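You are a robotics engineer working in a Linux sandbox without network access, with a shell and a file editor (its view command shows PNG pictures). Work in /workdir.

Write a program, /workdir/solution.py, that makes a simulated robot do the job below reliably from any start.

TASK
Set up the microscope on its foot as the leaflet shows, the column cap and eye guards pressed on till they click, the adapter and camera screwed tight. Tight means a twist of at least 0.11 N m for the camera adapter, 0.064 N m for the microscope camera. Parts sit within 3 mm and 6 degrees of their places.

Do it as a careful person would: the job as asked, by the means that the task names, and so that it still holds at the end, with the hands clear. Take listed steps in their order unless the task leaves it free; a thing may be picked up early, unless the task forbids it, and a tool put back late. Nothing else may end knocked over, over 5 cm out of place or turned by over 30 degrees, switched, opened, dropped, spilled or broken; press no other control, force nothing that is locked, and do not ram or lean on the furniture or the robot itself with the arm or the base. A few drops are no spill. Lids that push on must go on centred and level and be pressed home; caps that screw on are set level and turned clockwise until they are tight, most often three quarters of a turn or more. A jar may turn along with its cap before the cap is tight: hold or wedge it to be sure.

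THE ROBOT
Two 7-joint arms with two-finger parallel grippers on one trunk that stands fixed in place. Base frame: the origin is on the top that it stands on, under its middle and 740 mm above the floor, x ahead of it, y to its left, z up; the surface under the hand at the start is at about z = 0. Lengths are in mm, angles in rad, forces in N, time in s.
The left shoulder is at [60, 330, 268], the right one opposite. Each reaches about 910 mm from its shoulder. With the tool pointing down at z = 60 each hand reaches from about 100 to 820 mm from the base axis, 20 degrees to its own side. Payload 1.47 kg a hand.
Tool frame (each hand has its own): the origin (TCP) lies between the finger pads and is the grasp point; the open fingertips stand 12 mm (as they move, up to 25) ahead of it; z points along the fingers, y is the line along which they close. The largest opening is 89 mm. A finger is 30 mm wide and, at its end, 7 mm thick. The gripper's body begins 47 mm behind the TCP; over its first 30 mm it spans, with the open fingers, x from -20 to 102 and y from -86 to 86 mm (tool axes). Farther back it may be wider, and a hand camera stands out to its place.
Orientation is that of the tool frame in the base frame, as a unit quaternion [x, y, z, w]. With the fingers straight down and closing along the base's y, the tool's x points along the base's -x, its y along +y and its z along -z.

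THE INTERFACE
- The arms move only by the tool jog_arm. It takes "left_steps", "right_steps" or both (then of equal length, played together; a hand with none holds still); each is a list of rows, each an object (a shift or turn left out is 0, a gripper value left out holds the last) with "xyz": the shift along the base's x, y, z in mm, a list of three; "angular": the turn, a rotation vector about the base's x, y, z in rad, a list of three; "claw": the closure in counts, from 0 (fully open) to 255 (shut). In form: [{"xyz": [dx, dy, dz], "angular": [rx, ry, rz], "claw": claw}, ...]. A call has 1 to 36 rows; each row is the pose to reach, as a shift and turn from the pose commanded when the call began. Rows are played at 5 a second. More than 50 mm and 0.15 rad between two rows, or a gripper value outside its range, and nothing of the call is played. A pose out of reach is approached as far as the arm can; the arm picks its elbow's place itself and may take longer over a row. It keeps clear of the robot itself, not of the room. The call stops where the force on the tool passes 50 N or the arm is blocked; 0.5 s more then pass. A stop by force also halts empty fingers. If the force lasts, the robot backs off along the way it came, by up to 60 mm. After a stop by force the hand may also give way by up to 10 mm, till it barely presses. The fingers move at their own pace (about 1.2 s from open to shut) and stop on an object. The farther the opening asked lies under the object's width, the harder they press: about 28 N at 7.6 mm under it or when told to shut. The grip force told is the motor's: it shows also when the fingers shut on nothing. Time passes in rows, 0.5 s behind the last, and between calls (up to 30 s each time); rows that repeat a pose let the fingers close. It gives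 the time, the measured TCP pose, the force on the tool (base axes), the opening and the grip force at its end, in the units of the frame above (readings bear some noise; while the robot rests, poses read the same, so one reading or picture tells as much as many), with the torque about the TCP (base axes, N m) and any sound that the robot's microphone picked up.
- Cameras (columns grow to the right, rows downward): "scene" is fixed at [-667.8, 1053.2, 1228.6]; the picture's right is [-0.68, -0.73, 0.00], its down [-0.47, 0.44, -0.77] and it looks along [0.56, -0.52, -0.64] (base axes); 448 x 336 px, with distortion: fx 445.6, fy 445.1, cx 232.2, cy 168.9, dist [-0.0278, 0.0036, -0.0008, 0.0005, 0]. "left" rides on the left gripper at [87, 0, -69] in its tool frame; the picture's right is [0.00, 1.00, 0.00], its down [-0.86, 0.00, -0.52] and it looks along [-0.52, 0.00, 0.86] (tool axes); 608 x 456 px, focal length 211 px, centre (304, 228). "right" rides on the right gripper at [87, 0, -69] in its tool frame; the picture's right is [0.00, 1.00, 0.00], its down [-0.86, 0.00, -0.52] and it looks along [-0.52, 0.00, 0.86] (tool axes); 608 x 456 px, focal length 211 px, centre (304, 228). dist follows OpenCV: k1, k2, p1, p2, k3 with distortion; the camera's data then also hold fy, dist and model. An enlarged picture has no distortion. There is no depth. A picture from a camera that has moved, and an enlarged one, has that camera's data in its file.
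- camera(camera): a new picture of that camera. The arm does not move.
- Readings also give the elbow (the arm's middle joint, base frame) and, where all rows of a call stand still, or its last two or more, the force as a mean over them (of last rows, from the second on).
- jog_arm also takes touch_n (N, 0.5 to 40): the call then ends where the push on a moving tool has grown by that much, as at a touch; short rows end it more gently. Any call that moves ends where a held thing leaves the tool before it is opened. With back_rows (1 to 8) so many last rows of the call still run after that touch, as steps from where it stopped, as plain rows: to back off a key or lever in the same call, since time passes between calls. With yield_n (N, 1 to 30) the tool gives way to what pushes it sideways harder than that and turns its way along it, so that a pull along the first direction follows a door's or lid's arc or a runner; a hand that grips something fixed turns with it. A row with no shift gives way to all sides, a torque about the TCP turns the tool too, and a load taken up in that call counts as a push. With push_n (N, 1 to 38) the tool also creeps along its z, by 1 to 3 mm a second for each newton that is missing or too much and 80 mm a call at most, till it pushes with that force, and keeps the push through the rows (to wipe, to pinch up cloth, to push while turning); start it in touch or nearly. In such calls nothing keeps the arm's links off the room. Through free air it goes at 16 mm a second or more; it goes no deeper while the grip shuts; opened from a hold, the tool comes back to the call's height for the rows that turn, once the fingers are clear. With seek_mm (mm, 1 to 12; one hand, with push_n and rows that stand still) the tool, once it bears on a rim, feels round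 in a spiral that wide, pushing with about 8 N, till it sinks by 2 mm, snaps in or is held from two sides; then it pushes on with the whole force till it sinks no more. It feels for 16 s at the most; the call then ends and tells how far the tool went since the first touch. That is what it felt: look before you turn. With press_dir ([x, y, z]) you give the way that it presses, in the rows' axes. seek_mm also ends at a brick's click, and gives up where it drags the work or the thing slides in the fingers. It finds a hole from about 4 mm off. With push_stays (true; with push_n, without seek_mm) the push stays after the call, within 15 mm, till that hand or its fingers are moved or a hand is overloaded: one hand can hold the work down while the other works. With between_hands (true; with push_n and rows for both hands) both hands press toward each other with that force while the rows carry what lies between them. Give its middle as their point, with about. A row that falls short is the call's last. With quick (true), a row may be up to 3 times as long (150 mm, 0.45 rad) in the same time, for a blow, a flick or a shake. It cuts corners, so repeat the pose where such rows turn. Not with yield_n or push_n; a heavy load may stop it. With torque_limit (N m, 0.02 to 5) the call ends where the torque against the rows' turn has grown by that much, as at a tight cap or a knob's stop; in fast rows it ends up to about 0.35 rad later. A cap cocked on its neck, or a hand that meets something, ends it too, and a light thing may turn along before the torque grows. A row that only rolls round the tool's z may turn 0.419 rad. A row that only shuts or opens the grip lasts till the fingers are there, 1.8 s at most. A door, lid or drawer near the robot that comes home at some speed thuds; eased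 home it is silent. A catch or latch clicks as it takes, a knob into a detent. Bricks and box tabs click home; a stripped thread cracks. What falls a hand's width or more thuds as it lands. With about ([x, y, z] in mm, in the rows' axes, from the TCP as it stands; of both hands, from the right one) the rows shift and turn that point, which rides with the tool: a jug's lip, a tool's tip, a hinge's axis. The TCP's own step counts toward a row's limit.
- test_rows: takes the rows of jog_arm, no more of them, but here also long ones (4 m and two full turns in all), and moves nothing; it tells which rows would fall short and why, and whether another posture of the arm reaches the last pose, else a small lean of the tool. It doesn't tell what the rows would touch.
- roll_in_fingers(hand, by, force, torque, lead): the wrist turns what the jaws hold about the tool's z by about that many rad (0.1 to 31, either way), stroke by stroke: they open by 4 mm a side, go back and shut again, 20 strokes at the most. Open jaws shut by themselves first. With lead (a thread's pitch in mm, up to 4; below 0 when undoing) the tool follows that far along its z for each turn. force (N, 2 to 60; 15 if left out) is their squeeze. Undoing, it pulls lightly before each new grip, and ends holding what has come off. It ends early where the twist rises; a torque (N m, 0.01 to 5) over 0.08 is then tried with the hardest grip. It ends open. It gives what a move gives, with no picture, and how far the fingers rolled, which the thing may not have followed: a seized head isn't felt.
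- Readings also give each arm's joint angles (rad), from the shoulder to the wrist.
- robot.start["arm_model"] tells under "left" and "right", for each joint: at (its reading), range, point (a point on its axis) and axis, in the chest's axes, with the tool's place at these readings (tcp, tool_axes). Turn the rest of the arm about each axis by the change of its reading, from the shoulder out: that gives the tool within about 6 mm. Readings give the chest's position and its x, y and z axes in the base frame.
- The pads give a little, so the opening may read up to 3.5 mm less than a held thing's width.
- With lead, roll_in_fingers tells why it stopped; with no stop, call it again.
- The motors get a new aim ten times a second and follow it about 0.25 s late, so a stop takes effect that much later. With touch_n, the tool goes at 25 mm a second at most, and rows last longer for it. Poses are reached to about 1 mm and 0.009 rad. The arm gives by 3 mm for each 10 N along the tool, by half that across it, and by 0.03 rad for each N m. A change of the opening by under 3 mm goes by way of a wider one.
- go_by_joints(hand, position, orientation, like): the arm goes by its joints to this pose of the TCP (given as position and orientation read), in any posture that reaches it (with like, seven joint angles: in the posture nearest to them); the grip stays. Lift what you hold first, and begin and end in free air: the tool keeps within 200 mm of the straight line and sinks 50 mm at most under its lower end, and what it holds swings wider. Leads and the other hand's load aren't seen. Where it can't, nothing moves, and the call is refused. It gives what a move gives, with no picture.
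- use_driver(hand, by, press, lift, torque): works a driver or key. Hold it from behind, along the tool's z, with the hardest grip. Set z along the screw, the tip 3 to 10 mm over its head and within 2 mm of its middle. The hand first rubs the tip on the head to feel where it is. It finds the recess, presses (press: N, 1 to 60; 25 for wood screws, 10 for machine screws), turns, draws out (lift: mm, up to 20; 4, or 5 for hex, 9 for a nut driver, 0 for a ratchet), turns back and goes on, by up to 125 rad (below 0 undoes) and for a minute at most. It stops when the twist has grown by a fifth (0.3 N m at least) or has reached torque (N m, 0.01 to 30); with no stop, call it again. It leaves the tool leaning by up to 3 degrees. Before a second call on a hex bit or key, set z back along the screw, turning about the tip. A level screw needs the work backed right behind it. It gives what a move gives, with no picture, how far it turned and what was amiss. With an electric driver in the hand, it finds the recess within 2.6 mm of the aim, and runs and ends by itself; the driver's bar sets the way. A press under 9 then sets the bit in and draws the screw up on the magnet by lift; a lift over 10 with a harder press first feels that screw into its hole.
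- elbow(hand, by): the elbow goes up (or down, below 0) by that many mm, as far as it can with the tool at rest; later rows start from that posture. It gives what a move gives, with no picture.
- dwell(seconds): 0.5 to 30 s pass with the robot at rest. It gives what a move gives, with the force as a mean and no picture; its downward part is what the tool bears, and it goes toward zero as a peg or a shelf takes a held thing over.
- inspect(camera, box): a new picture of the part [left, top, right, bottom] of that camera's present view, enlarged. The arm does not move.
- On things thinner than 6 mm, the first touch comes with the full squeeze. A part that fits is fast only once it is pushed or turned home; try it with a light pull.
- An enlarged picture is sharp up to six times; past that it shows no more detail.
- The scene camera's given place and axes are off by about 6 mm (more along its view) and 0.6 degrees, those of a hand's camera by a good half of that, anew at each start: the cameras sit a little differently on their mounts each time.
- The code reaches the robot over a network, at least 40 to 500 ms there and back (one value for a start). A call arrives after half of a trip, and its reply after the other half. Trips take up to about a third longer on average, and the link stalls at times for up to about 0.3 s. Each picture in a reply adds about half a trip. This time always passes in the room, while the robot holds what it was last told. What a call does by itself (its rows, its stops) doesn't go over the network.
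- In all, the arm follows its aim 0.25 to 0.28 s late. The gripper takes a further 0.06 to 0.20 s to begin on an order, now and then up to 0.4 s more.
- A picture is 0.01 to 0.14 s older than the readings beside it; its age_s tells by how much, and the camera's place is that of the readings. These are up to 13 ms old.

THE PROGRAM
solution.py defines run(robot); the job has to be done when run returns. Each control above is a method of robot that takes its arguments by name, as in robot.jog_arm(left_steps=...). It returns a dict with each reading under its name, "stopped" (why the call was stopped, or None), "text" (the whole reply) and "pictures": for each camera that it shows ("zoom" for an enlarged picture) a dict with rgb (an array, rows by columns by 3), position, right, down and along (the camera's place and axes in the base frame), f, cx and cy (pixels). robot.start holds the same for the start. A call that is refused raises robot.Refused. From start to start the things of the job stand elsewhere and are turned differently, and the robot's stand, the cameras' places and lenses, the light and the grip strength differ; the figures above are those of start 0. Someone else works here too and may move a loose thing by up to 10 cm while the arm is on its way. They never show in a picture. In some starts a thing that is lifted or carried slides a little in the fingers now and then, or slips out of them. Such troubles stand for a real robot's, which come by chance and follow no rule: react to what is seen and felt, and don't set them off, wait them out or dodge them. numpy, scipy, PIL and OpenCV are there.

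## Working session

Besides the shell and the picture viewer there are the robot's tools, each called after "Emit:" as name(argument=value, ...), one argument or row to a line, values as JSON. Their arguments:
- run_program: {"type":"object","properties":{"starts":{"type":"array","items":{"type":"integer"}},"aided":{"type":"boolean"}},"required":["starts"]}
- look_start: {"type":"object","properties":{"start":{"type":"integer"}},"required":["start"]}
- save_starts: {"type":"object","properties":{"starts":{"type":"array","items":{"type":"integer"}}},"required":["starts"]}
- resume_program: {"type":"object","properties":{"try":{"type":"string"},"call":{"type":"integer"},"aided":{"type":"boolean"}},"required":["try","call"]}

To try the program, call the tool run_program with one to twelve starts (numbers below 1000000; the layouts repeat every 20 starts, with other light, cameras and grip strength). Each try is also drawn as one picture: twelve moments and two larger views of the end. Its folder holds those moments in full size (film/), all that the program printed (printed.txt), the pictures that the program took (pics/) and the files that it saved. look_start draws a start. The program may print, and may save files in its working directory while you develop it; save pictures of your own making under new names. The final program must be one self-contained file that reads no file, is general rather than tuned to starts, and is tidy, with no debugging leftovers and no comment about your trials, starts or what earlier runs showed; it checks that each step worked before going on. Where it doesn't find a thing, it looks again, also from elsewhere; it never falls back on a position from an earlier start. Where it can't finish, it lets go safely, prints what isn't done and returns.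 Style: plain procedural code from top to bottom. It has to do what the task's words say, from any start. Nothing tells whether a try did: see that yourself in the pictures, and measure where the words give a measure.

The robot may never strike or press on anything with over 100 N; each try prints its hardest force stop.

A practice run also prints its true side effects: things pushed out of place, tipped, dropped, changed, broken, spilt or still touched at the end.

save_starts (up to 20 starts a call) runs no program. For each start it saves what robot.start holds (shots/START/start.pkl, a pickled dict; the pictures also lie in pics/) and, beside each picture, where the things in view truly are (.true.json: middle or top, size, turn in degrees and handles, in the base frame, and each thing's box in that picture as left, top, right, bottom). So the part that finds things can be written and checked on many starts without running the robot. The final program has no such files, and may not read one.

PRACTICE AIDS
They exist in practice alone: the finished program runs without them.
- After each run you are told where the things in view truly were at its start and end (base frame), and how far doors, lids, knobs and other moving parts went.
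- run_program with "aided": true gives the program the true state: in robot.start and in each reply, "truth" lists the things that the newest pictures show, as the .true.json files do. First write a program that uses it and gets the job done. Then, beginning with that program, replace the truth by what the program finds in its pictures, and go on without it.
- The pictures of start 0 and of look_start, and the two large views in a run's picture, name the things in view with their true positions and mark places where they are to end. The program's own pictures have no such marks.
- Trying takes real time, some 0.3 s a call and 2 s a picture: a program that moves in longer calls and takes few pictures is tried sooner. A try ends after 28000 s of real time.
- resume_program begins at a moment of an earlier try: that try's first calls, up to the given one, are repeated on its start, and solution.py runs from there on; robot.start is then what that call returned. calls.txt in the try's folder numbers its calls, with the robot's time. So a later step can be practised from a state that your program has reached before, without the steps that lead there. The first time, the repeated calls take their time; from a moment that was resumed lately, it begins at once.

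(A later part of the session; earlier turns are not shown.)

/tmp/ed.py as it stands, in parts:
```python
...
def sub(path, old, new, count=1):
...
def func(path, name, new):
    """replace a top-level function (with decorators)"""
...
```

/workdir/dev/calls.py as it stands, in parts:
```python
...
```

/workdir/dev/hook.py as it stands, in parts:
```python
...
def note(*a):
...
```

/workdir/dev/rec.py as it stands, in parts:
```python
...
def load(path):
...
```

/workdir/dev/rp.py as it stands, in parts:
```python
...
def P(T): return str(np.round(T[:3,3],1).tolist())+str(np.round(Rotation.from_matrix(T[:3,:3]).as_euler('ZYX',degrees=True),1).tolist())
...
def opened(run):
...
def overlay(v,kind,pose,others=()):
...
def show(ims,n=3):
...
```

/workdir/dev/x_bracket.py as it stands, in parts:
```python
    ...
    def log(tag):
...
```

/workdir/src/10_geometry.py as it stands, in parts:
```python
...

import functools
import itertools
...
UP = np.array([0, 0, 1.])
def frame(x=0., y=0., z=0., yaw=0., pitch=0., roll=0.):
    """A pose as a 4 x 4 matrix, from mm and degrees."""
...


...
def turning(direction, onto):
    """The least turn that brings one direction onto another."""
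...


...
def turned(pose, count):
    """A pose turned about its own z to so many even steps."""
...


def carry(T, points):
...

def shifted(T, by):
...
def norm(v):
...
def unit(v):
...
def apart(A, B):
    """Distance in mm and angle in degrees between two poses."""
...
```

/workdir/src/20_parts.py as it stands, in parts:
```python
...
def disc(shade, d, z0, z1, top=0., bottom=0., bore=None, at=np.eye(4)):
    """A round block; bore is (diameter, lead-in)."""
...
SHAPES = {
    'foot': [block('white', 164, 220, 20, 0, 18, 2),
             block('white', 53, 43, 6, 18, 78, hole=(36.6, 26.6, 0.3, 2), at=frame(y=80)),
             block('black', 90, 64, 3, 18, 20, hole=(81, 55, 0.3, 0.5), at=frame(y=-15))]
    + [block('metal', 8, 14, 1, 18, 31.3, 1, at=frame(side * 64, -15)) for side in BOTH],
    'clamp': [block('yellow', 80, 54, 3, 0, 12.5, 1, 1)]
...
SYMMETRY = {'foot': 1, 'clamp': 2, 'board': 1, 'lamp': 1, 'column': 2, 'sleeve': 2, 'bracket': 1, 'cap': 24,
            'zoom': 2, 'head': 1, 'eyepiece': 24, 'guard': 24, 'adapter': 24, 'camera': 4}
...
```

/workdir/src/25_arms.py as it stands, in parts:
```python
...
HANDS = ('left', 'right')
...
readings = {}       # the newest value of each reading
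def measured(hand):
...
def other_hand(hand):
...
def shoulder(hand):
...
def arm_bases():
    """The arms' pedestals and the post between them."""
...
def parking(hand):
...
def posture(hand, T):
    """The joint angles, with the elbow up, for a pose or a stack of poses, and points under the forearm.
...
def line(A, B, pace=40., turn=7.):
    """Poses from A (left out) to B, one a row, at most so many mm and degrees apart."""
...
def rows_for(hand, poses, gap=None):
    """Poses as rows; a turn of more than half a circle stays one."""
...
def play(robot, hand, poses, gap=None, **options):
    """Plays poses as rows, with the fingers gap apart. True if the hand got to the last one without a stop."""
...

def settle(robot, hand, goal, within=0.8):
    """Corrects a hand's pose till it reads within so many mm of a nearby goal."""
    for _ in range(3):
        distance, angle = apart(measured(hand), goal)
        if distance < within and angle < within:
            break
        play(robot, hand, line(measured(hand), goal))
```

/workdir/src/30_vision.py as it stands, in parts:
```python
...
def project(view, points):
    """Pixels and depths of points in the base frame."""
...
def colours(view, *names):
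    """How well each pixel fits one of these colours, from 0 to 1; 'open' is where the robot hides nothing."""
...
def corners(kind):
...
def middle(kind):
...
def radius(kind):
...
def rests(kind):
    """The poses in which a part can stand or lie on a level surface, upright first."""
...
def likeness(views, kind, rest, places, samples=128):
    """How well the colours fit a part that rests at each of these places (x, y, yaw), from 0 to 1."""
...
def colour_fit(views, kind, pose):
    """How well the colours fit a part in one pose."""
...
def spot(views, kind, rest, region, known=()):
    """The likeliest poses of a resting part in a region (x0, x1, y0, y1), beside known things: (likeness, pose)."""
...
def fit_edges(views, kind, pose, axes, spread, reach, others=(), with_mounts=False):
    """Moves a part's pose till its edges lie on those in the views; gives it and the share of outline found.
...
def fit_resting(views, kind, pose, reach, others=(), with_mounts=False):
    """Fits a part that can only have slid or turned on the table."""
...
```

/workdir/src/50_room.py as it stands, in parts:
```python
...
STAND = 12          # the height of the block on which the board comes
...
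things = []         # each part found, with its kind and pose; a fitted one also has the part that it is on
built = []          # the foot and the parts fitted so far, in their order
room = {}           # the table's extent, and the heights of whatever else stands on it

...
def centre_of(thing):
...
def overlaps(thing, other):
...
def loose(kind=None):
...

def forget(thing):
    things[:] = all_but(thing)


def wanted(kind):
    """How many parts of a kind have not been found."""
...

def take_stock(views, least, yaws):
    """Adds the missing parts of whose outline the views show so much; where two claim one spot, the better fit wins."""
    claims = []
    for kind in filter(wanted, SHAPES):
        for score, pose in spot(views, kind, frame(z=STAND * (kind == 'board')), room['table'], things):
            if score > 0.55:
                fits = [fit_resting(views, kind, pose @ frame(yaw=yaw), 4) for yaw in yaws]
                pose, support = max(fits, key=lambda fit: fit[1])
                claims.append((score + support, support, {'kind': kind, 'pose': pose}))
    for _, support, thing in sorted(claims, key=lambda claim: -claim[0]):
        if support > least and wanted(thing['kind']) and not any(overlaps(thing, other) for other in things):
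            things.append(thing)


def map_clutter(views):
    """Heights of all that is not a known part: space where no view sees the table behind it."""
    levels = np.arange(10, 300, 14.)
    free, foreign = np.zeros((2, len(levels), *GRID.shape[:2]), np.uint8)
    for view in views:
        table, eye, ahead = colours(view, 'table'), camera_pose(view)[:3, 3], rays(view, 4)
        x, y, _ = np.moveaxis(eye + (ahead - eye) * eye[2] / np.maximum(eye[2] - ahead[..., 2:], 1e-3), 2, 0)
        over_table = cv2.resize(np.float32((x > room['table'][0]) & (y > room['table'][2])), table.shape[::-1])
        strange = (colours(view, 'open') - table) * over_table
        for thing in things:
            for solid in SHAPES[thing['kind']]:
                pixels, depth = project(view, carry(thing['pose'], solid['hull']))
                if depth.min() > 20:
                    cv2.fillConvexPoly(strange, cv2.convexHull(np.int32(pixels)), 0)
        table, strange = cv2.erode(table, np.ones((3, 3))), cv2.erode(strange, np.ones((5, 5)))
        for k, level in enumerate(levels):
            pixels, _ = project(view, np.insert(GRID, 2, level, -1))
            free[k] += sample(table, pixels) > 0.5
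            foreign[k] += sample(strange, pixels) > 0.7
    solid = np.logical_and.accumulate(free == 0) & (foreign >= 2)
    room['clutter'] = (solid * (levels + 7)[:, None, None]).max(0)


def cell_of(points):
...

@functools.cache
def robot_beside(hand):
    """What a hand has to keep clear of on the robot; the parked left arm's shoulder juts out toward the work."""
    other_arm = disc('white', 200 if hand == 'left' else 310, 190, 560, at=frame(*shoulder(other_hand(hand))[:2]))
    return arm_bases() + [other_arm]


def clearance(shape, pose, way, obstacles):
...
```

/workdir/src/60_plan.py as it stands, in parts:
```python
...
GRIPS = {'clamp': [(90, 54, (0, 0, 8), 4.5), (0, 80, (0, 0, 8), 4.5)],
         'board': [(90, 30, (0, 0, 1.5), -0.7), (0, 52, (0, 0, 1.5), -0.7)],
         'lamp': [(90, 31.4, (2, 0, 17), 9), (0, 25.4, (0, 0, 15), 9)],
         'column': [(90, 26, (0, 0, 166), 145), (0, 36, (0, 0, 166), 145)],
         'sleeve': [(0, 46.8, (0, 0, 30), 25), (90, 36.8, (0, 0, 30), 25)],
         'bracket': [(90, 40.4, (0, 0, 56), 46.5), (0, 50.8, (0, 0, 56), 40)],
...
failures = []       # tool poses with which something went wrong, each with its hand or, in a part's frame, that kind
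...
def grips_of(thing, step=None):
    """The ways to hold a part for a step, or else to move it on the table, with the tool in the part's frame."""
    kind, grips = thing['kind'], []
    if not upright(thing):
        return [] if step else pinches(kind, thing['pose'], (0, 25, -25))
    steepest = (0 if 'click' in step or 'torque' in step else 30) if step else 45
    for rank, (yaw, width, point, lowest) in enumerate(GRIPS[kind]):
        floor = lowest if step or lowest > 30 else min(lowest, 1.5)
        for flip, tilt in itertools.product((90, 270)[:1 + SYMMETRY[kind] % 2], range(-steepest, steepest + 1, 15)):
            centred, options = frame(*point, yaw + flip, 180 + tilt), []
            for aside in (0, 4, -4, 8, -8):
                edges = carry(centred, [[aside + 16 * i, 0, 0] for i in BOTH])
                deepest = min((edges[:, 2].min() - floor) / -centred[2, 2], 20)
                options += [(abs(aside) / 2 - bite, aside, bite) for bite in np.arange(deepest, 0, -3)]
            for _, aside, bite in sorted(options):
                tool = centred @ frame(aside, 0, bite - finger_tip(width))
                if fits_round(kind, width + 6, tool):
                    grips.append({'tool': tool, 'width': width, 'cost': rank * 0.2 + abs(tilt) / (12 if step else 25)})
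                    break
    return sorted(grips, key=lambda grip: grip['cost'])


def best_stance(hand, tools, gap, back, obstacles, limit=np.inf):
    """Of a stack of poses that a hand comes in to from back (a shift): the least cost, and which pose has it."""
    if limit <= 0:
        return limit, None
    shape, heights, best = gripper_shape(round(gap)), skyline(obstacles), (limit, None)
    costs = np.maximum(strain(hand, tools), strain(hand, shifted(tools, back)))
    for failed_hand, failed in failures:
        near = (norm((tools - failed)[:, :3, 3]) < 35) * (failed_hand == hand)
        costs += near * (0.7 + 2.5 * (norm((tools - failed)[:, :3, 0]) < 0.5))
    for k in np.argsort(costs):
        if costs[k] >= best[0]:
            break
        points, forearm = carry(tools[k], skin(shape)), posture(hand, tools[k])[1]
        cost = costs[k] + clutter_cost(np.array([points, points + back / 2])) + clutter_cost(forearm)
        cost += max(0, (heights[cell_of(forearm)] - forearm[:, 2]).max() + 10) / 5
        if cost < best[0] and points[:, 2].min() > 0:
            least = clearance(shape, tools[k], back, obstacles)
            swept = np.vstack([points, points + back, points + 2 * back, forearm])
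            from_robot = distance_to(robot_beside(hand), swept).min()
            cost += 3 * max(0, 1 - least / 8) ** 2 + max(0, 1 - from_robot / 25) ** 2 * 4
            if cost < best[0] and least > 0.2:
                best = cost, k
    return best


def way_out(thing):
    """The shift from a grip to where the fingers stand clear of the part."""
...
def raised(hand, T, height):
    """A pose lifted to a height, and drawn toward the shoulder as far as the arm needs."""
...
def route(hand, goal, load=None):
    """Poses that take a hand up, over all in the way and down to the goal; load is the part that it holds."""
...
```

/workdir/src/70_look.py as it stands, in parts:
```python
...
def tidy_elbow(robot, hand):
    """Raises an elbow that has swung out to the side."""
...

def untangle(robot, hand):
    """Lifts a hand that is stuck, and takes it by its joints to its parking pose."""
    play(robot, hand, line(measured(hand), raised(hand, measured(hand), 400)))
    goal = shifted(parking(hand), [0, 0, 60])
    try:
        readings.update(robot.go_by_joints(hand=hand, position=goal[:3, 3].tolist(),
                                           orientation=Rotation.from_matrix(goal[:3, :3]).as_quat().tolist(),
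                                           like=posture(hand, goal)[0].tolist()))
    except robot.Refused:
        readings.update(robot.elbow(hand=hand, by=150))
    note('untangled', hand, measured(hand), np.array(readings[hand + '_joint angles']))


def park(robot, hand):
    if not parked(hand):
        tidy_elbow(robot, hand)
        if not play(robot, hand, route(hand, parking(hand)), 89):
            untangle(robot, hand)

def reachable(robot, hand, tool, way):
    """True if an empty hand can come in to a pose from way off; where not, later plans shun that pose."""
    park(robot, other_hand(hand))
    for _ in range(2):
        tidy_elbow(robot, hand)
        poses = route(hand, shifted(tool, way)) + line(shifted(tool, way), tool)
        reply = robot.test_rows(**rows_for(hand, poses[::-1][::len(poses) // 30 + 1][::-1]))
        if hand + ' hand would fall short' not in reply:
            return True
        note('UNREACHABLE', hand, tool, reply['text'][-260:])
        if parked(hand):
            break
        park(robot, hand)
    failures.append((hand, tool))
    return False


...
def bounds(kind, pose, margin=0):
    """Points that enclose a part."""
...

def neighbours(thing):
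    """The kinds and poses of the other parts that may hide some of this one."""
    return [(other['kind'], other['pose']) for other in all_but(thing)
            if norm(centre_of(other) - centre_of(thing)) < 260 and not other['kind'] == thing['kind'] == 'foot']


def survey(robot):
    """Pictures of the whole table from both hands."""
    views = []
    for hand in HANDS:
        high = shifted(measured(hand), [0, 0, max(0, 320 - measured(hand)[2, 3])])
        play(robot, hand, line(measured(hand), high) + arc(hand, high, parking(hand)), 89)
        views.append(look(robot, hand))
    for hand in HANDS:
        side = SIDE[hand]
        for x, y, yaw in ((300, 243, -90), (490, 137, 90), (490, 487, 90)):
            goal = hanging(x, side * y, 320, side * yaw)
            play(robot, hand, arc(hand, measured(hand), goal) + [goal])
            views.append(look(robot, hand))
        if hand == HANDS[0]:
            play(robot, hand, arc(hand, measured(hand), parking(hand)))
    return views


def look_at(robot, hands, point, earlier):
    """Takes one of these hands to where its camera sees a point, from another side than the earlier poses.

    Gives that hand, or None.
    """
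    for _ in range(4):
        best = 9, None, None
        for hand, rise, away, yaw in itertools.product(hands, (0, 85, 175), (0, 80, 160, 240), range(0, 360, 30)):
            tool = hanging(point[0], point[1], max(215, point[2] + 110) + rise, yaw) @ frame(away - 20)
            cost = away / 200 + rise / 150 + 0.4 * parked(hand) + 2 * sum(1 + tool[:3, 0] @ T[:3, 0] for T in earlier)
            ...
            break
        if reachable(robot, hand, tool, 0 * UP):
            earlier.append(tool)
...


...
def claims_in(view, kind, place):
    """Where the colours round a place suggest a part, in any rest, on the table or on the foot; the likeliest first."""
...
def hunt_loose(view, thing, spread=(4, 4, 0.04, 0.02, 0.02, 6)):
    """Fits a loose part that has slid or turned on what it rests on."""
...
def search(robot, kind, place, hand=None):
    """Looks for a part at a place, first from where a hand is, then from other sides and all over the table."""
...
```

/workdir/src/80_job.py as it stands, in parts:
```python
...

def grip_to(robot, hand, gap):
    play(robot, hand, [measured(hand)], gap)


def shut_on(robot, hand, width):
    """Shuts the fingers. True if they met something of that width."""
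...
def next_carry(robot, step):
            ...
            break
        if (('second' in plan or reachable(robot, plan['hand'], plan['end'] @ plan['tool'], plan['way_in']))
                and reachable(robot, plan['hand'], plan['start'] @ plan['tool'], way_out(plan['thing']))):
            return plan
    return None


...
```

```bash
cd /workdir/dev && python - <<'E'
from ed import *
func('50_room.py','take_stock','''
def besides(view, some):
    """A copy of a view in which these things are blanked out, as they may hide others."""
    shown = np.ones_like(view['colours']['open'])
    for thing in some:
        for solid in SHAPES[thing['kind']]:
            pixels, depth = project(view, carry(thing['pose'], solid['hull']))
            if depth.min() > 20:
                cv2.fillConvexPoly(shown, cv2.convexHull(np.int32(pixels)), 0)
    return dict(view, sought=None, colours={name: plane * shown for name, plane in view['colours'].items()})


def take_stock(views, yaws):
    """Adds the missing parts that the views show clearly; where two claim one spot, the better fit wins.

    The other claims are kept as hints for a search.
    """
    claims = []
    for kind in filter(wanted, SHAPES):
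        for score, pose in spot(views, kind, frame(z=STAND * (kind == 'board')), room['table'], things):
            if score > 0.55:
                thing = {'kind': kind, 'pose': pose}
                fits = [fit_resting(views, kind, pose @ frame(yaw=yaw), 4, neighbours(thing)) for yaw in yaws]
                thing['pose'], support = max(fits, key=lambda fit: fit[1])
                claims.append((score + support, support, thing))
    room['hints'] = []
    for _, support, thing in sorted(claims, key=lambda claim: -claim[0]):
        if wanted(thing['kind']) and not any(overlaps(thing, other) for other in things):
            (things if support > 0.58 else room['hints']).append(thing)
''')
sub('50_room.py','''        strange = (colours(view, 'open') - table) * over_table
        for thing in things:
            for solid in SHAPES[thing['kind']]:
                pixels, depth = project(view, carry(thing['pose'], solid['hull']))
                if depth.min() > 20:
                    cv2.fillConvexPoly(strange, cv2.convexHull(np.int32(pixels)), 0)
''','''        strange = (1 - table) * colours(besides(view, things), 'open') * over_table
''')
s=open('/workdir/src/70_look.py').read()
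a=s.index('def neighbours'); b=s.index('def survey')
nb=s[a:b]; open('/workdir/src/70_look.py','w').write(s[:a]+s[b:])
sub('50_room.py','def forget(thing):',nb+'def forget(thing):')
sub('50_room.py',"room = {}           # the table's extent, and the heights of whatever else stands on it","room = {}           # the table's extent, the heights of whatever else stands on it, and hints of missing parts")
func('50_room.py','robot_beside','''
@functools.cache
def robot_beside(hand):
    """What a hand has to stay 20 mm from on the robot; the parked left arm's shoulder juts out toward the work."""
    other_arm = disc('white', 170 if hand == 'left' else 280, 205, 545, at=frame(*shoulder(other_hand(hand))[:2]))
    return arm_bases() + [other_arm] + [disc('white', 116, 0, 105, at=frame(*shoulder(one)[:2])) for one in HANDS]
''')
sub('60_plan.py',"cost += 3 * max(0, 1 - least / 8) ** 2 + max(0, 1 - from_robot / 25) ** 2 * 4","cost += 3 * max(0, 1 - least / 8) ** 2 + 4 * max(0, 1 - (from_robot - 20) / 15) ** 2")
sub('60_plan.py',"else 30) if step else 45","else 30) if step else 60")
func('70_look.py','untangle','''
def untangle(robot, hand):
    """Lifts a hand that is stuck, if need be away from the nearer pedestal. High enough, it goes on by its joints."""
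    outward = unit(min((measured(hand)[:3, 3] - shoulder(one) for one in HANDS), key=norm) * [1, 1, 0])
    for aside in (0, 30, 60):
        start = shifted(measured(hand), aside * (outward + UP / 2))
        if play(robot, hand, line(measured(hand), start) + line(start, raised(hand, start, 420))):
            break
    goal = shifted(parking(hand), 80 * UP)
    readings.update(robot.elbow(hand=hand, by=150))
    if measured(hand)[2, 3] > 360:
        with contextlib.suppress(robot.Refused):
            readings.update(robot.go_by_joints(hand=hand, position=goal[:3, 3].tolist(),
                                               orientation=Rotation.from_matrix(goal[:3, :3]).as_quat().tolist(),
                                               like=posture(hand, goal)[0].tolist()))
    note('untangled', hand, measured(hand), np.array(readings[hand + '_joint angles']))
''')
sub('10_geometry.py','import functools','import contextlib\nimport functools')
func('70_look.py','reachable','''
def reachable(robot, hand, tool, way, gap):
    """True if an empty hand, gap open, can come in to a pose from way off; where not, later plans shun that pose."""
    park(robot, other_hand(hand))
    for afresh in (False, True):
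        if afresh:
            park(robot, hand)
            grip_to(robot, hand, gap)
        tidy_elbow(robot, hand)
        poses = route(hand, shifted(tool, way))
        poses = poses[::-1][::len(poses) // 30 + 1][::-1] + line(shifted(tool, way), tool, max(norm(way) / 6, 1))
        reply = robot.test_rows(**rows_for(hand, poses[-36:]))
        if hand + ' hand would fall short' not in reply:
            return True
        note('UNREACHABLE', hand, tool, reply['text'][-260:])
    failures.append((hand, tool))
    return False
''')
sub('70_look.py',"reachable(robot, hand, tool, 0 * UP)","reachable(robot, hand, tool, 0 * UP, 89)")
sub('80_job.py','''def grip_to(robot, hand, gap):
    play(robot, hand, [measured(hand)], gap)


''','')
sub('25_arms.py','def settle(','''def grip_to(robot, hand, gap):
    play(robot, hand, [measured(hand)], gap)


def settle(''')
sub('80_job.py','''        if (('second' in plan or reachable(robot, plan['hand'], plan['end'] @ plan['tool'], plan['way_in']))
                and reachable(robot, plan['hand'], plan['start'] @ plan['tool'], way_out(plan['thing']))):
            return plan
''','''        stops = [] if 'second' in plan else [(plan['end'], plan['way_in'])]
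        stops.append((plan['start'], way_out(plan['thing'])))
        if all(reachable(robot, plan['hand'], pose @ plan['tool'], way, plan['gap']) for pose, way in stops):
            return plan
''')
E
grep -h "confirm" ../runs/02[1-6]*/log.txt | wc -l; python lg.py 026_start100 'STEP 7 ' 1 40 200; python pics.py 026_start100 218 221 241 271
```

```text
2916
161 STEP 7 bracket 03:31:27 cpu 81 rss 279
161 PLAN bracket 0.12 left [0,0,70][180,0,180] None False
165 seen bracket [522,242,0.0][99,0,0] 0.69 (0.4 0.24)
169 MISSED bracket None [0.15,-0.11,-0.64] 0.0
171 PLAN bracket 0.82 left [0,0,70][0,0,180] None False
176 seen bracket [521,240,0.0][102,0,0] 0.03 (1.73 2.82)
179 recognise bracket (([452,182,38][-0.4,-0.1,-90] 1.01))
180 recognise bracket (([552,153,0.0][106,0,0] 1.16
185 confirm [554,146,0.0][106,0,0] 0.75 1.49
185 PLAN bracket 0.12 left [0,0,70][0,0,180] None False
190 seen bracket [554,147,0.0][106,0,0] 0.72 (0.21 0.21)
193 gripped [0.51,-0.65,0.44] 40.1 27.1 [0.9,-0.8,-0.8]
195 travel left [449,151,297][-89,0.1,-179] False stopped in row 7 (left hand): the held thing left the tool
195 LOST [557,146,237][105,0.7,-1.2] 0.0 stopped in row 7 (left hand): the held thing left the tool
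199 recognise bracket (([525,143,0.0][107,0,0] 1.4
206 confirm [525,143,0][107,0,0] 0.73 1.53
206 PLAN bracket 1.76 left [-4.7,0,73][0,-15,180] None False
211 seen bracket [525,143,0][107,0,0] 0.71 (0.29 0.16)
213 gripped [-0.67,0.04,0.38] 40.3 27.4 [0.5,-0.6,0.1]
215 travel left [449,155,300][-89,-14,179] False stopped in row 8 (left hand): the held thing left the tool
215 LOST [527,143,259][107,0.1,-0.2] 0.2 heard: thud | stopped in row 8 (left hand): the held thing left the tool
228 recognise bracket (([422,179,38][22,-0.1,-90] 1.08
235 confirm [422,178,38][22,-0.1,-90] 0.2 0.73
247 recognise bracket (([451,62,56][20,-90,-109] 1.14
248 recognise bracket (([553,-20,37][-29,90,-31] 1.17
254 confirm [551,-21,37][16,90,14] 0.26 0.8
258 confirm [444,68,68][94,-69,174] 0.13 0.61
264 recognise bracket (([575,149,66][128,0,155] 1.14
271 confirm [575,149,66][127,0,155] 0.18 0.77
277 recognise bracket (([292,61,38][-16,-0.1,-90] 1.06
284 confirm [305,117,85][0.4,0,155] 0.15 0.75
290 recognise bracket (([307,103,69][-11,63,179] 1.13
296 confirm [298,187,85][-174,0,155] 0.21 0.98
302 recognise bracket (([563,-338,51][-105,63,179] 1.02
312 confirm [553,-216,51][-176,63,179] 0.18 0.73
318 recognise bracket (([571,-266,28][4.4,-73,-89] 1.0
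325 confirm [598,-117,28][54,-73,-90] 0.04 0.67
362 recognise bracket (([591,-312,66][-10,0,155] 1.06
364 recognise bracket (([585,-188,66][-13,0,155] 1.05
369 confirm [622,-233,37][111,-90,-127] 0.24 0.81
73 lines
```

View /workdir/v/a.png

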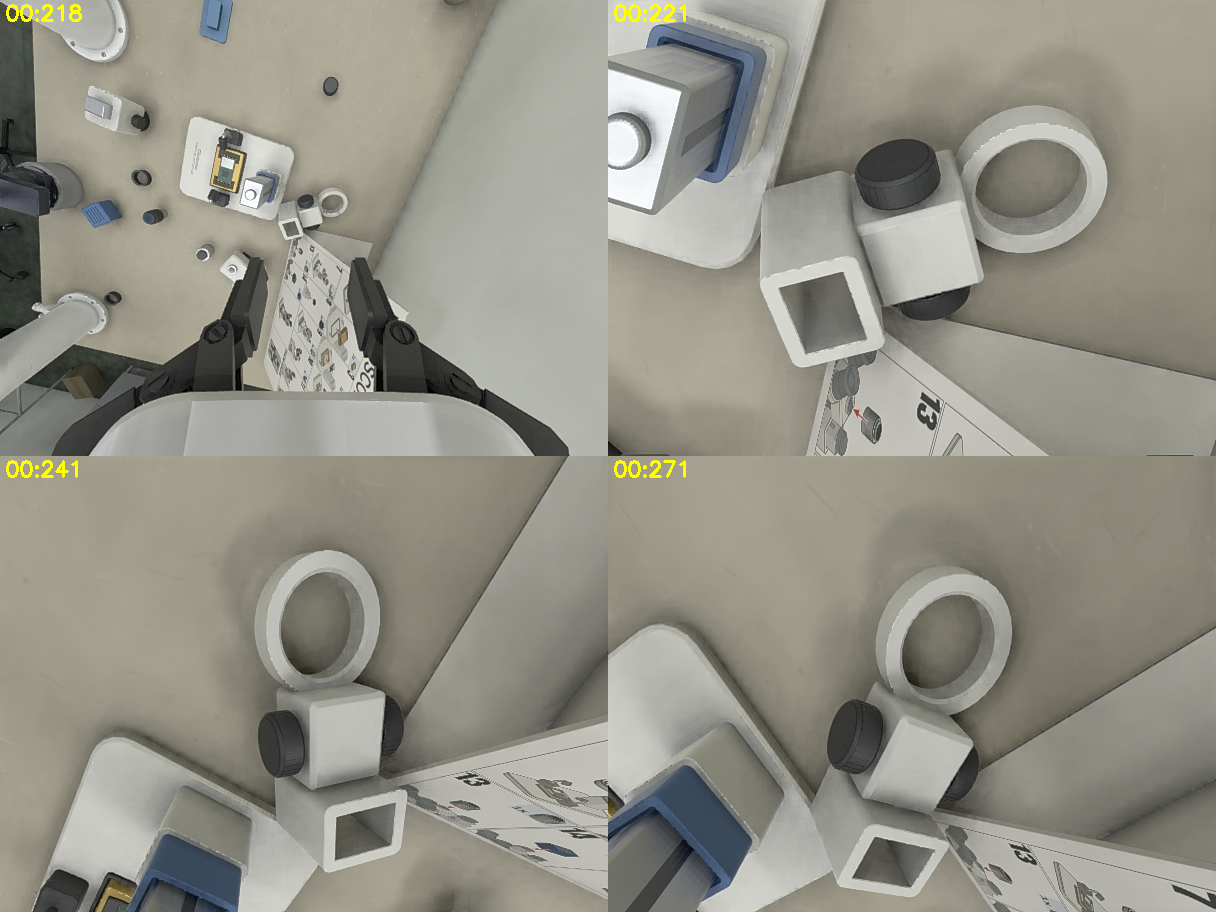

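```bash
cd /workdir/runs && for r in 018* 019* 020* 021* 023* 024* 025* 026*; do awk -v r=$r '/ STEP /{k=$5} / LOST | MISSED /{o=o" "k":"$3} END{if(o) print r,o}' $r/log.txt; done; cd ../dev; python calls.py 026_start100 191 195 100 | cut -c1-260;  python calls.py 026_start100 212 215 100 | cut -c1-260; grep -h gripped ../runs/026_start10[0-5]/log.txt | awk '{print $8}' | tr '\n' ' '
```

```text
019_start40  board:LOST
019_start42  clamp:MISSED
019_start44  clamp:LOST
019_start49  clamp:MISSED clamp:MISSED
019_start50  clamp:MISSED
019_start51  guard:LOST
021_start52  lamp:MISSED
021_start53  eyepiece:LOST eyepiece:MISSED guard:LOST guard:MISSED
021_start54  board:LOST board:LOST
021_start55  lamp:LOST
021_start59  cap:MISSED
021_start60  clamp:MISSED
021_start61  board:LOST
021_start62  clamp:LOST guard:LOST
023_start65  :MISSED
023_start66  :MISSED
024_start68  :MISSED
024_start71  :MISSED :MISSED
025_start73  board:LOST lamp:MISSED cap:MISSED camera:MISSED
025_start76  zoom:LOST
025_start78  eyepiece:LOST
025_start79  clamp:MISSED cap:MISSED
025_start81  lamp:MISSED eyepiece:MISSED
025_start83  clamp:LOST eyepiece:LOST adapter:LOST
026_start100  board:LOST bracket:MISSED bracket:LOST bracket:LOST
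026_start101  adapter:LOST
026_start102  column:LOST zoom:LOST zoom:LOST
026_start103  clamp:LOST
026_start105  guard:LOST camera:MISSED
026_start108  adapter:MISSED
026_start110  sleeve:MISSED
026_start111  clamp:LOST column:LOST bracket:LOST adapter:MISSED adapter:LOST adapter:LOST camera:MISSED
191 jog_arm left {'left_steps': 17, 'touch_n': 6} [ -0.   1. -76.] [554.0, 147.5, 68.7] [0.4, 0.3, 0.9] [0.68, 0.43, -0.35, 2.0, 0.21, 0.75, 2.07] 54.0 
192 jog_arm left {'left_steps': 1} [ 1. -0.  1.] [555.3, 146.4, 70.8] [-0.1, 0.5, 0.9] [0.68, 0.42, -0.35, 2.0, 0.21, 0.75, 2.07] 54.0 
193 jog_arm left {'left_steps': 1} [0. 0. 0.] [555.1, 146.4, 70.6] [0.9, -0.8, -0.8] [0.68, 0.42, -0.35, 2.0, 0.21, 0.75, 2.07] 40.1 
194 jog_arm left {'left_steps': 4} [-1.  1. 30.] [554.0, 147.1, 99.9] [0.4, -0.5, -3.9] [0.7, 0.37, -0.36, 1.98, 0.17, 0.83, 2.09] 40.1 
195 jog_arm left {'left_steps': 20} [-44.  -0. 267.] [555.7, 145.8, 308.3] [-0.2, -0.1, 5.1] [0.7, 0.16, -0.38, 1.63, 0.06, 1.34, 2.16] 0.0 stopped in row 7 (left hand): the held thing left the tool; the commanded pose is now the measured o
212 jog_arm left {'left_steps': 17, 'touch_n': 6} [ -1.  -0. -75.] [526.6, 138.5, 73.8] [0.2, 0.0, 0.3] [0.69, 0.45, -0.25, 1.9, -0.09, 0.98, 2.39] 54.6 
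213 jog_arm left {'left_steps': 1} [0. 0. 0.] [526.6, 138.6, 73.8] [0.5, -0.6, 0.1] [0.69, 0.45, -0.25, 1.9, -0.09, 0.98, 2.39] 40.3 
214 jog_arm left {'left_steps': 4} [ 1. -0. 30.] [527.5, 137.7, 102.9] [-0.8, 0.3, -4.4] [0.69, 0.42, -0.26, 1.86, -0.1, 1.06, 2.39] 40.3 
215 jog_arm left {'left_steps': 20} [-30.   6. 232.] [528.0, 139.0, 333.6] [-0.5, 0.0, 0.8] [0.7, 0.26, -0.26, 1.41, -0.13, 1.65, 2.32] 0.2 heard: thud | stopped in row 8 (left hand): the held thing left the tool; the commanded pose is now 
27.5 27.7 27.4 28.0 27.5 28.0 27.1 27.4 27.7 28.0 28.0 27.6 27.4 27.9 27.7 27.4 28.3 27.4 28.1 28.0 28.0 28.1 27.7 27.5 27.1 27.6 27.2 27.1 27.5 27.6 27.9 28.0 27.8 27.0 27.7 28.1 27.6 27.4 27.2 27.0 28.3 28.3 27.8 27.0 28.0 27.8 27.9 27.4 27.2 27.4 27.4 28.3 28.2 27.6 27.6 28.2 27.7 27.5 27.3 28.3 27.8 27.5 27.9 28.2 27.5 27.4 27.4 27.7 27.4 27.9 28.2 27.1 27.3 27.4 27.4 27.6 27.9 27.6 27.6 27.2 28.2 28.1 27.1 28.4 27.9 27.3 28.1 27.6 28.5 27.7 27.9 27.4 27.4 28.1 27.9 27.8 27.8 27.0 27.5 27.5 
```

```bash
cd /workdir/dev && cat > ln.py <<'E'
from rp import *
import time
run='026_start100'
C,L,view=opened(run)
s=pickle.load(open('../runs/%s/state_161.pkl'%run,'rb')); things[:]=s['things']; built[:]=s['built']; room.update(s['room'])
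forget(loose('bracket')[0])
def polish(views, kind, rest, place, steps):
    steps = np.array(list(itertools.product((0, -1, 1), repeat=3))) * steps
    for share in (1, 1, 0.6, 0.6, 0.3):
        scores = likeness(views, kind, rest, place + share * steps)
        place = place + share * steps[scores.argmax()]
    return scores.max(), frame(place[0], place[1], 0, place[2]) @ rest
def tipped(view, thing):
    kind, options = thing['kind'], []
    floor = bounds(kind, thing['pose'])[:, 2].min()
    for bearing, tilt in itertools.product(range(0, 360, 45), (14, 28)):
        rest = frame(yaw=bearing, pitch=tilt) @ frame(yaw=-bearing) @ thing['pose']
        rest = shifted(rest, np.append(-carry(rest, middle(kind))[:2], floor - bounds(kind, rest)[:, 2].min()))
        options.append(polish([view], kind, rest, centre_of(thing) * [1, 1, 0], [radius(kind) / 8] * 2 + [10]))
    return sorted(options, key=lambda o: -o[0])
ims=[]
for w,z in ((218,221),(238,241),(261,264)):
    print([ (i,C[i][0]) for i in range(w-1,z+1) if C[i][0]=='inspect'])
w=view(218); t=time.time(); claims=claims_in(w,'bracket',np.array([527,143,0.])); print(time.time()-t)
for c in claims[:10]: print(P(c['pose']),centre_of(c).round(),round(c['merit'],2))
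near=[c for c in claims if norm(centre_of(c)[:2]-[556,120])<80][:7]
for zi in (221,241):
  v=view(zi)
  for c in near:
    t=time.time(); o=tipped(v,c); t1=time.time()-t
    res=[hunt_loose(v,dict(c,pose=p),[3,3,3,6,6,5]) for _,p in o[:2]]
    print(zi,P(c['pose']),round(colour_fit([v],'bracket',c['pose']),2),'->',[(round(sc,2),P(r[0]),round(r[1],2)) for (sc,_),r in zip(o,res)],round(t1,1),round(time.time()-t,1))
E
python ln.py
```

```text
[(218, 'inspect'), (219, 'inspect'), (220, 'inspect'), (221, 'inspect')]
[(239, 'inspect'), (240, 'inspect'), (241, 'inspect')]
[(263, 'inspect'), (264, 'inspect')]
11.649943113327026
[437.5, -2.6, 20.2][165.1, -0.1, -90.0] [429. -34.  74.] 0.72
[465.7, -72.5, 37.7][-105.0, -90.0, 0.0] [422. -28.  38.] 0.63
[551.2, -15.5, 66.6][-157.1, 0.0, 155.6] [565. -48.  15.] 0.63
[431.2, -20.3, 66.6][162.7, 0.0, 155.6] [420. -54.  15.] 0.6
[530.5, 90.6, 66.6][-42.5, 0.0, 155.6] [555. 117.  15.] 0.6
221 [530.5, 90.6, 66.6][-42.5, 0.0, 155.6] 0.67 -> [(np.float64(0.74), '[529.5, 88.0, 72.3][-57.4, 23.1, 155.2]', np.float64(0.34)), (np.float64(0.73), '[518.2, 100.6, 77.4][-45.3, -11.5, 155.7]', np.float64(0.29))] 0.9 3.1
241 [530.5, 90.6, 66.6][-42.5, 0.0, 155.6] 0.59 -> [(np.float64(0.67), '[513.3, 92.1, 70.6][-46.7, -17.4, 157.6]', np.float64(0.3)), (np.float64(0.66), '[527.1, 87.5, 69.0][-59.7, 23.3, 155.4]', np.float64(0.4))] 1.0 3.3<sys>:0: UserWarning: Gimbal lock detected. Setting third angle to zero since it is not possible to uniquely determine all angles.
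```

```bash
cd /workdir/dev && cat > ln.py <<'E'
from rp import *
import time,warnings; warnings.filterwarnings('ignore')
run='026_start100'
C,L,view=opened(run)
s=pickle.load(open('../runs/%s/state_161.pkl'%run,'rb')); things[:]=s['things']; built[:]=s['built']; room.update(s['room'])
forget(loose('bracket')[0])
@functools.cache
def leanings(kind):
    poses = list(rests(kind))
    for down in unit(np.random.default_rng(0).normal(size=(600, 3))):
        pose = turning(down, -UP)
        if all((turned(pose, SYMMETRY[kind])[:, 2] @ other[2]).max() < 0.95 for other in poses):
            poses.append(shifted(pose, [0, 0, -carry(pose, corners(kind))[:, 2].min()]))
    return poses[len(rests(kind)):]
print({k:(len(rests(k)),len(leanings(k))) for k in GRIPS})
kind='bracket'
for wi,zi in ((218,221),(239,241)):
  for blank in (0,1):
    w=view(wi); colours(w,'open'); t=time.time()
    if blank: w=besides(w,things)
    cl=[]
    for rest in leanings(kind):
        for sc,p in spot([w],kind,rest,np.repeat([527,143],2)+[-150,150,-150,150],things)[:2]:
            c={'kind':kind,'pose':p,'merit':sc}
            if not any(overlaps(c,o) for o in things): cl.append(c)
    cl.sort(key=lambda c:-c['merit']); print(wi,blank,time.time()-t)
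    v=view(zi)
    for c in cl[:8]:
        r=hunt_loose(v,c,[3,3,3,7,7,6])
        print(P(c['pose']),centre_of(c).round(),round(c['merit'],2),room['clutter'][cell_of(centre_of(c))],'->',P(r[0]),round(r[1],2))
E
python ln.py
```

```text
{'clamp': (4, 34), 'board': (4, 67), 'lamp': (7, 61), 'column': (5, 33), 'sleeve': (3, 35), 'bracket': (8, 61), 'cap': (3, 4), 'zoom': (7, 33), 'head': (13, 53), 'eyepiece': (3, 4), 'guard': (2, 5), 'adapter': (4, 4), 'camera': (4, 17)}
218 0 36.69808840751648
[563.6, 129.1, 53.6][86.2, -31.2, -119.8] [508. 117.  80.] 0.71 0.0 -> [548.9, 139.3, 40.3][86.8, -30.5, -99.0] 0.23
[561.1, 111.3, 64.4][71.4, -36.4, -142.9] [501. 127.  70.] 0.71 0.0 -> [559.6, 105.7, 61.8][65.7, -23.0, -142.4] 0.22
[528.1, 109.0, 127.5][-107.9, 3.4, 103.2] [511. 118.  68.] 0.69 0.0 -> [548.3, 108.5, 117.4][-100.9, 8.7, 86.7] 0.25
[553.0, 96.5, 22.9][134.2, 22.7, -51.3] [542. 120.  80.] 0.69 0.0 -> [550.8, 109.2, 16.4][132.5, 14.4, -57.8] 0.25
[529.4, 97.7, 66.9][-19.8, 26.8, -144.1] [553. 156.  72.] 0.68 0.0 -> [542.4, 91.7, 57.9][-10.6, 5.7, -134.9] 0.27
[474.2, -29.9, 123.5][-138.5, -0.6, 74.9] [444.   3.  80.] 0.68 0.0 -> [474.8, -38.9, 117.7][-137.4, 2.5, 66.4] 0.03
[516.0, 79.9, 69.9][-39.8, 23.5, -174.7] [544. 130.  45.] 0.67 0.0 -> [516.6, 81.5, 71.2][-42.8, 19.8, -178.0] 0.29
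[527.8, 95.3, 27.8][-142.2, 47.9, -53.4] [487.  72.  70.] 0.66 0.0 -> [535.3, 95.4, 32.4][-151.4, 54.6, -62.2] 0.21
218 1 11.662496328353882
[563.6, 129.1, 53.6][86.2, -31.2, -119.8] [508. 117.  80.] 0.72 0.0 -> [548.9, 139.3, 40.3][86.8, -30.5, -99.0] 0.23
[558.1, 106.3, 64.4][66.6, -36.4, -142.9] [499. 127.  70.] 0.71 0.0 -> [558.4, 105.2, 60.7][64.2, -19.3, -139.1] 0.22
[519.6, 77.2, 69.9][-37.4, 23.5, -174.7] [545. 129.  45.] 0.69 0.0 -> [514.6, 83.9, 76.1][-45.1, 19.4, -179.9] 0.31
[553.0, 96.5, 22.9][134.2, 22.7, -51.3] [542. 120.  80.] 0.69 0.0 -> [550.8, 109.2, 16.4][132.5, 14.4, -57.8] 0.25
[529.4, 97.7, 66.9][-19.8, 26.8, -144.1] [553. 156.  72.] 0.68 0.0 -> [542.4, 91.7, 57.9][-10.6, 5.7, -134.9] 0.27
[549.2, 95.7, 43.7][78.1, 2.8, -112.0] [501. 108.  82.] 0.67 0.0 -> [545.2, 90.1, 42.7][87.2, 14.7, -103.4] 0.26
[523.5, 107.4, 127.5][-108.5, 3.4, 103.2] [507. 117.  68.] 0.67 0.0 -> [541.4, 102.3, 118.1][-110.0, 7.3, 90.5] 0.23
[531.9, 84.2, 27.8][-145.2, 47.9, -53.4] [490.  63.  70.] 0.67 0.0 -> [540.0, 88.9, 35.0][-150.0, 59.3, -56.4] 0.26
239 0 28.179035186767578
[465.0, -52.8, 123.5][169.9, -0.6, 74.9] [472.  -8.  80.] 0.76 0.0 -> [471.2, -42.4, 132.0][174.2, 0.6, 88.8] 0.43
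[450.1, -1.1, 115.9][124.9, 27.8, 82.9] [495.   2.  72.] 0.74 0.0 -> [459.1, -0.1, 123.7][128.9, 30.9, 93.2] 0.22
[481.7, -20.1, 125.7][175.9, -13.1, 95.0] [471.   8.  71.] 0.72 0.0 -> [481.0, -9.0, 129.3][178.6, -7.1, 105.1] 0.29
[656.8, -5.6, 55.4][97.2, 41.1, -125.9] [598.   3.  74.] 0.72 227.0 -> [654.4, -9.2, 43.8][104.5, 37.9, -111.2] 0.44
[472.5, -5.5, 115.8][-43.7, -9.6, 120.5] [480. -13.  54.] 0.72 0.0 -> [475.8, -3.9, 110.0][-54.9, -7.7, 122.3] 0.23
[560.1, 19.4, 25.1][-166.0, -18.7, -73.3] [583.   9.  83.] 0.69 185.0 -> [560.9, 24.8, 28.1][-166.2, -20.2, -78.3] 0.33
[440.5, -48.4, 87.9][163.1, 49.4, 65.5] [481.  -7.  65.] 0.69 0.0 -> [447.6, -54.2, 91.3][168.2, 43.3, 67.3] 0.23
[507.6, 32.2, 115.3][-58.7, -22.0, 72.0] [475.  -6.  77.] 0.69 0.0 -> [506.5, 43.8, 102.6][-43.7, -23.2, 57.5] 0.17
239 1 11.437240839004517
[479.8, -13.0, 127.5][151.9, 3.4, 103.2] [492.   2.  68.] 0.75 0.0 -> [475.4, -5.3, 129.0][153.8, 8.8, 106.2] 0.31
[511.9, 149.5, 26.5][-139.0, 21.4, -83.0] [513. 117.  80.] 0.72 0.0 -> [520.8, 141.1, 21.3][-143.1, 17.6, -77.0] 0.35
[656.8, -5.6, 55.4][97.2, 41.1, -125.9] [598.   3.  74.] 0.72 227.0 -> [654.4, -9.2, 43.8][104.5, 37.9, -111.2] 0.44
[500.7, 174.4, 123.5][27.1, -0.6, 74.9] [522. 135.  80.] 0.71 0.0 -> [496.6, 173.8, 122.1][20.6, -7.5, 74.9] 0.24
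[511.8, 126.0, 127.5][-163.1, 3.4, 103.2] [510. 145.  68.] 0.71 0.0 -> [509.5, 117.7, 120.3][-164.8, 9.2, 89.9] 0.34
[483.0, 130.7, 103.4][93.5, 27.2, 60.8] [538. 120.  75.] 0.71 0.0 -> [483.6, 134.8, 110.7][88.2, 22.7, 61.6] 0.27
[507.5, 116.7, 20.2][-94.7, 3.2, -71.2] [520. 112.  81.] 0.71 0.0 -> [510.0, 107.8, 18.7][-94.5, -2.2, -71.3] 0.27
[529.4, 92.0, 58.6][-26.3, 52.5, -148.9] [557. 148.  59.] 0.7 0.0 -> [521.6, 91.8, 67.9][-42.2, 40.4, -162.5] 0.28
```

```bash
cd /workdir/dev && cat > ln2.py <<'E'
from rp import *
import time,warnings; warnings.filterwarnings('ignore')
run='026_start100'
C,L,view=opened(run)
s=pickle.load(open('../runs/%s/state_161.pkl'%run,'rb')); things[:]=s['things']; built[:]=s['built']; room.update(s['room'])
forget(loose('bracket')[0]); kind='bracket'
V=[view(i) for i in (221,241,271)]
best=(0,None)
for pitch,roll in itertools.product((-25,-12,12,25),(-12,0,12)):
    T=frame(556,120,41,123,pitch,roll)@frame(*-middle(kind))
    p,s=hunt_loose(V[0],{'kind':kind,'pose':T},[5,5,5,7,7,6])
    p,s=fit_edges(V,kind,p,frame(556,120,41),[3,3,3,5,5,5],3)
    if s>best[0]: best=(s,p)
s,p=best; print(s,P(p),bounds(kind,p)[:,2].min(),[round(colour_fit([view(i)],kind,p),2) for i in (218,221,239,241,271)], [overlaps({'kind':kind,'pose':p},o) for o in things])
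ims=[overlay(v,kind,p) for v in V]
for v in (view(218),V[0],V[1]):
    ims.append(np.uint8(255*np.stack([colours(v,'light'),colours(v,'grey'),colours(v,'table')],-1)))
show(ims)
E
python ln2.py
```

```text
0.7640992689617521 [505.3, 101.9, 10.7][123.2, -22.9, -1.9] 0.3595407887044946 [np.float64(0.67), np.float64(0.79), np.float64(0.63), np.float64(0.64), np.float64(0.66)] [np.False_, np.False_, np.False_, np.False_, np.False_, np.False_, np.False_, np.False_, np.False_, np.False_, np.False_, np.False_, np.False_, np.False_, np.False_, np.False_]
```

View /workdir/v/a.png

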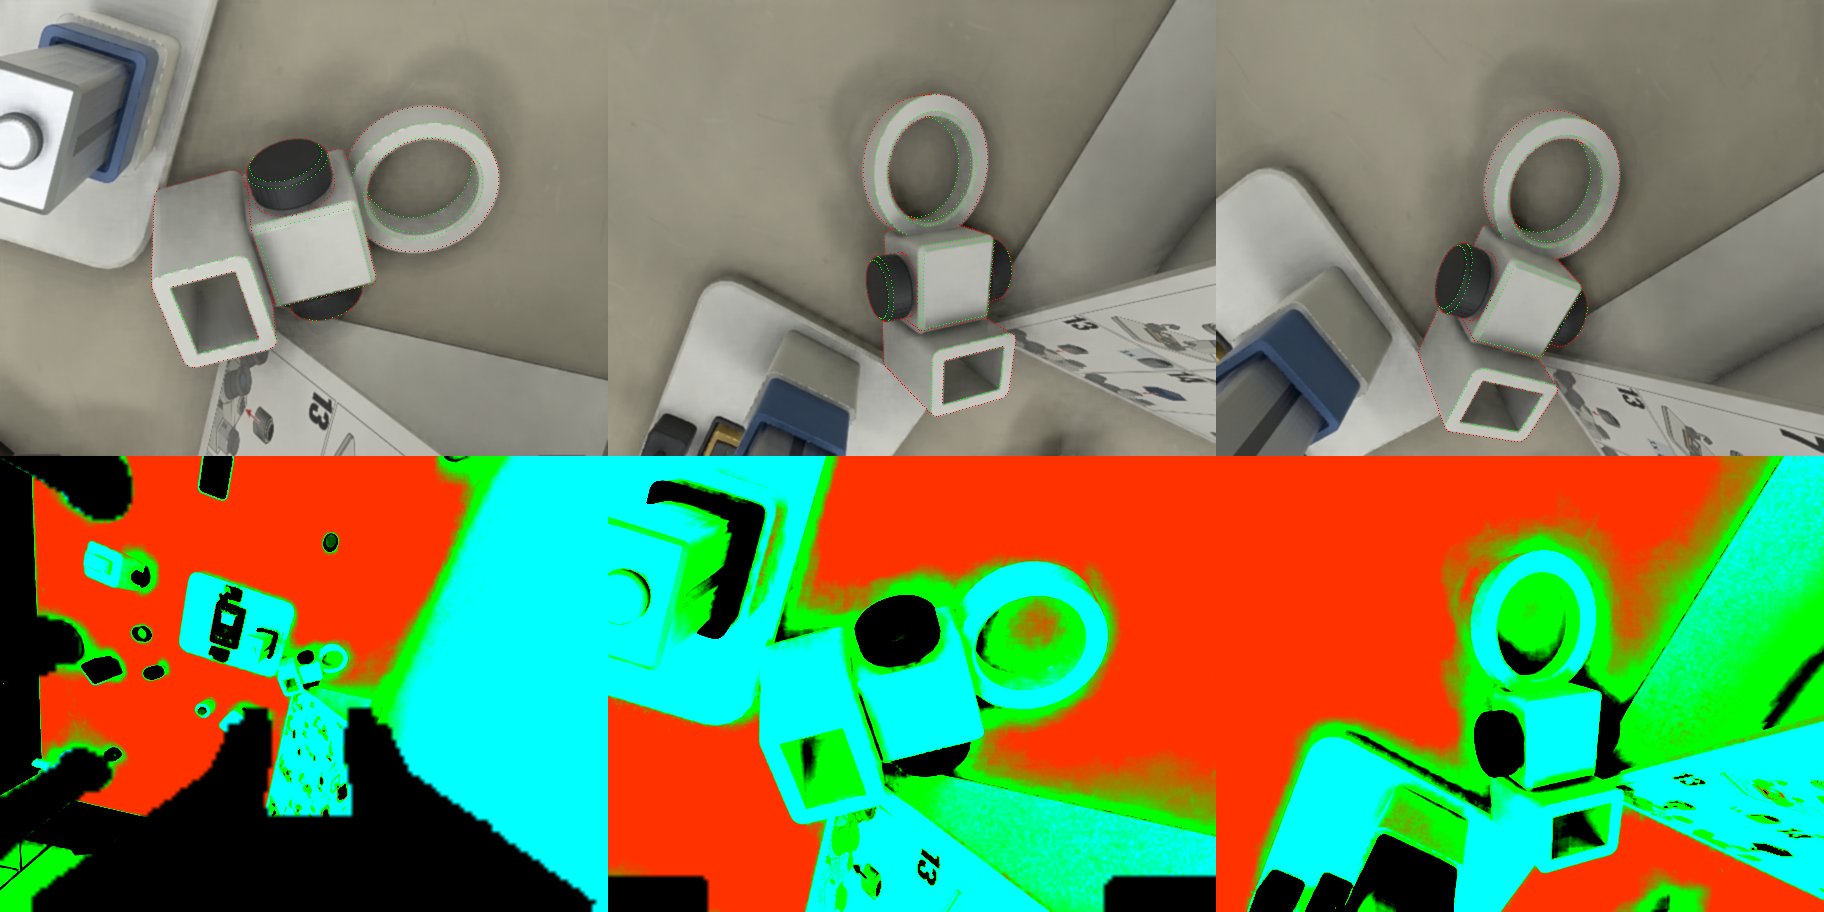

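```bash
cd /workdir/dev && cat > ln3.py <<'E'
exec(open('ln.py').read().split("print({k:")[0])
kind='bracket'; true=frame(505.3, 101.9, 10.7,123.2, -22.9, -1.9)
for zi in (221,241,271):
    v=view(zi); t=time.time(); cl=[]
    for rest in rests(kind)+leanings(kind):
        for sc,p in spot([v],kind,rest,np.repeat([555,117],2)+[-45,45,-45,45],things)[:1]:
            c={'kind':kind,'pose':p,'merit':sc}
            cl.append(c)
    cl.sort(key=lambda c:-c['merit']); print(zi,time.time()-t,len(cl)); t=time.time()
    for c in cl: c['q']=fit_edges([v],kind,c['pose'],frame(*centre_of(c)),[4,4,4,8,8,6],8,neighbours(c))[1]
    print(time.time()-t)
    for k,c in enumerate(cl):
        if apart(c['pose'],true)[1]<30 or k<2:
            r=hunt_loose(v,c,[4,4,4,8,8,6])
            print(k,sum(o['q']>c['q'] for o in cl),np.round(apart(c['pose'],true)),round(c['merit'],2),round(c['q'],2),'->',np.round(apart(r[0],true)),round(r[1],2))
E
python ln3.py
```

```text
221 21.250966548919678 69
10.536110877990723
0 59 [ 79. 139.] 0.79 0.13 -> [ 74. 140.] 0.2
1 18 [119. 163.] 0.76 0.2 -> [117. 161.] 0.24
241 0.7110753059387207 0
1.9073486328125e-06
271 0.7172048091888428 0
2.1457672119140625e-06
```

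```bash
cd /workdir/runs && python - <<'E'
import glob,re
out=[]
for f in sorted(glob.glob('02[0-6]*/log.txt')):
    best=None; pend=None
    for l in open(f):
        w=l.split()
        if ' confirm ' in l:
            s,m=float(w[-2]),float(w[-1])
            if s>0.45 and m>1.15 and (best is None or m>best[1]): best=(s,m)
        elif ' recognise ' in l: kind=w[3]; best=None
        elif (' PLAN ' in l or ' STEP ' in l) and best: pend=(best,kind); best=None
        elif ' seen ' in l and pend and w[3]==pend[1]:
            out.append((pend[0][1],pend[0][0],pend[1],float(w[-3]))); pend=None
print(len(out)); print([o for o in sorted(out) if o[0]<1.45 or o[3]<0.55])
E
```

```text
50
[(1.21, 0.46, 'cap', 0.26), (1.24, 0.65, 'column', 0.65), (1.33, 0.52, 'column', 0.67), (1.35, 0.51, 'bracket', 0.53), (1.41, 0.59, 'zoom', 0.67), (1.43, 0.58, 'camera', 0.74), (1.67, 0.81, 'clamp', 0.52)]
```

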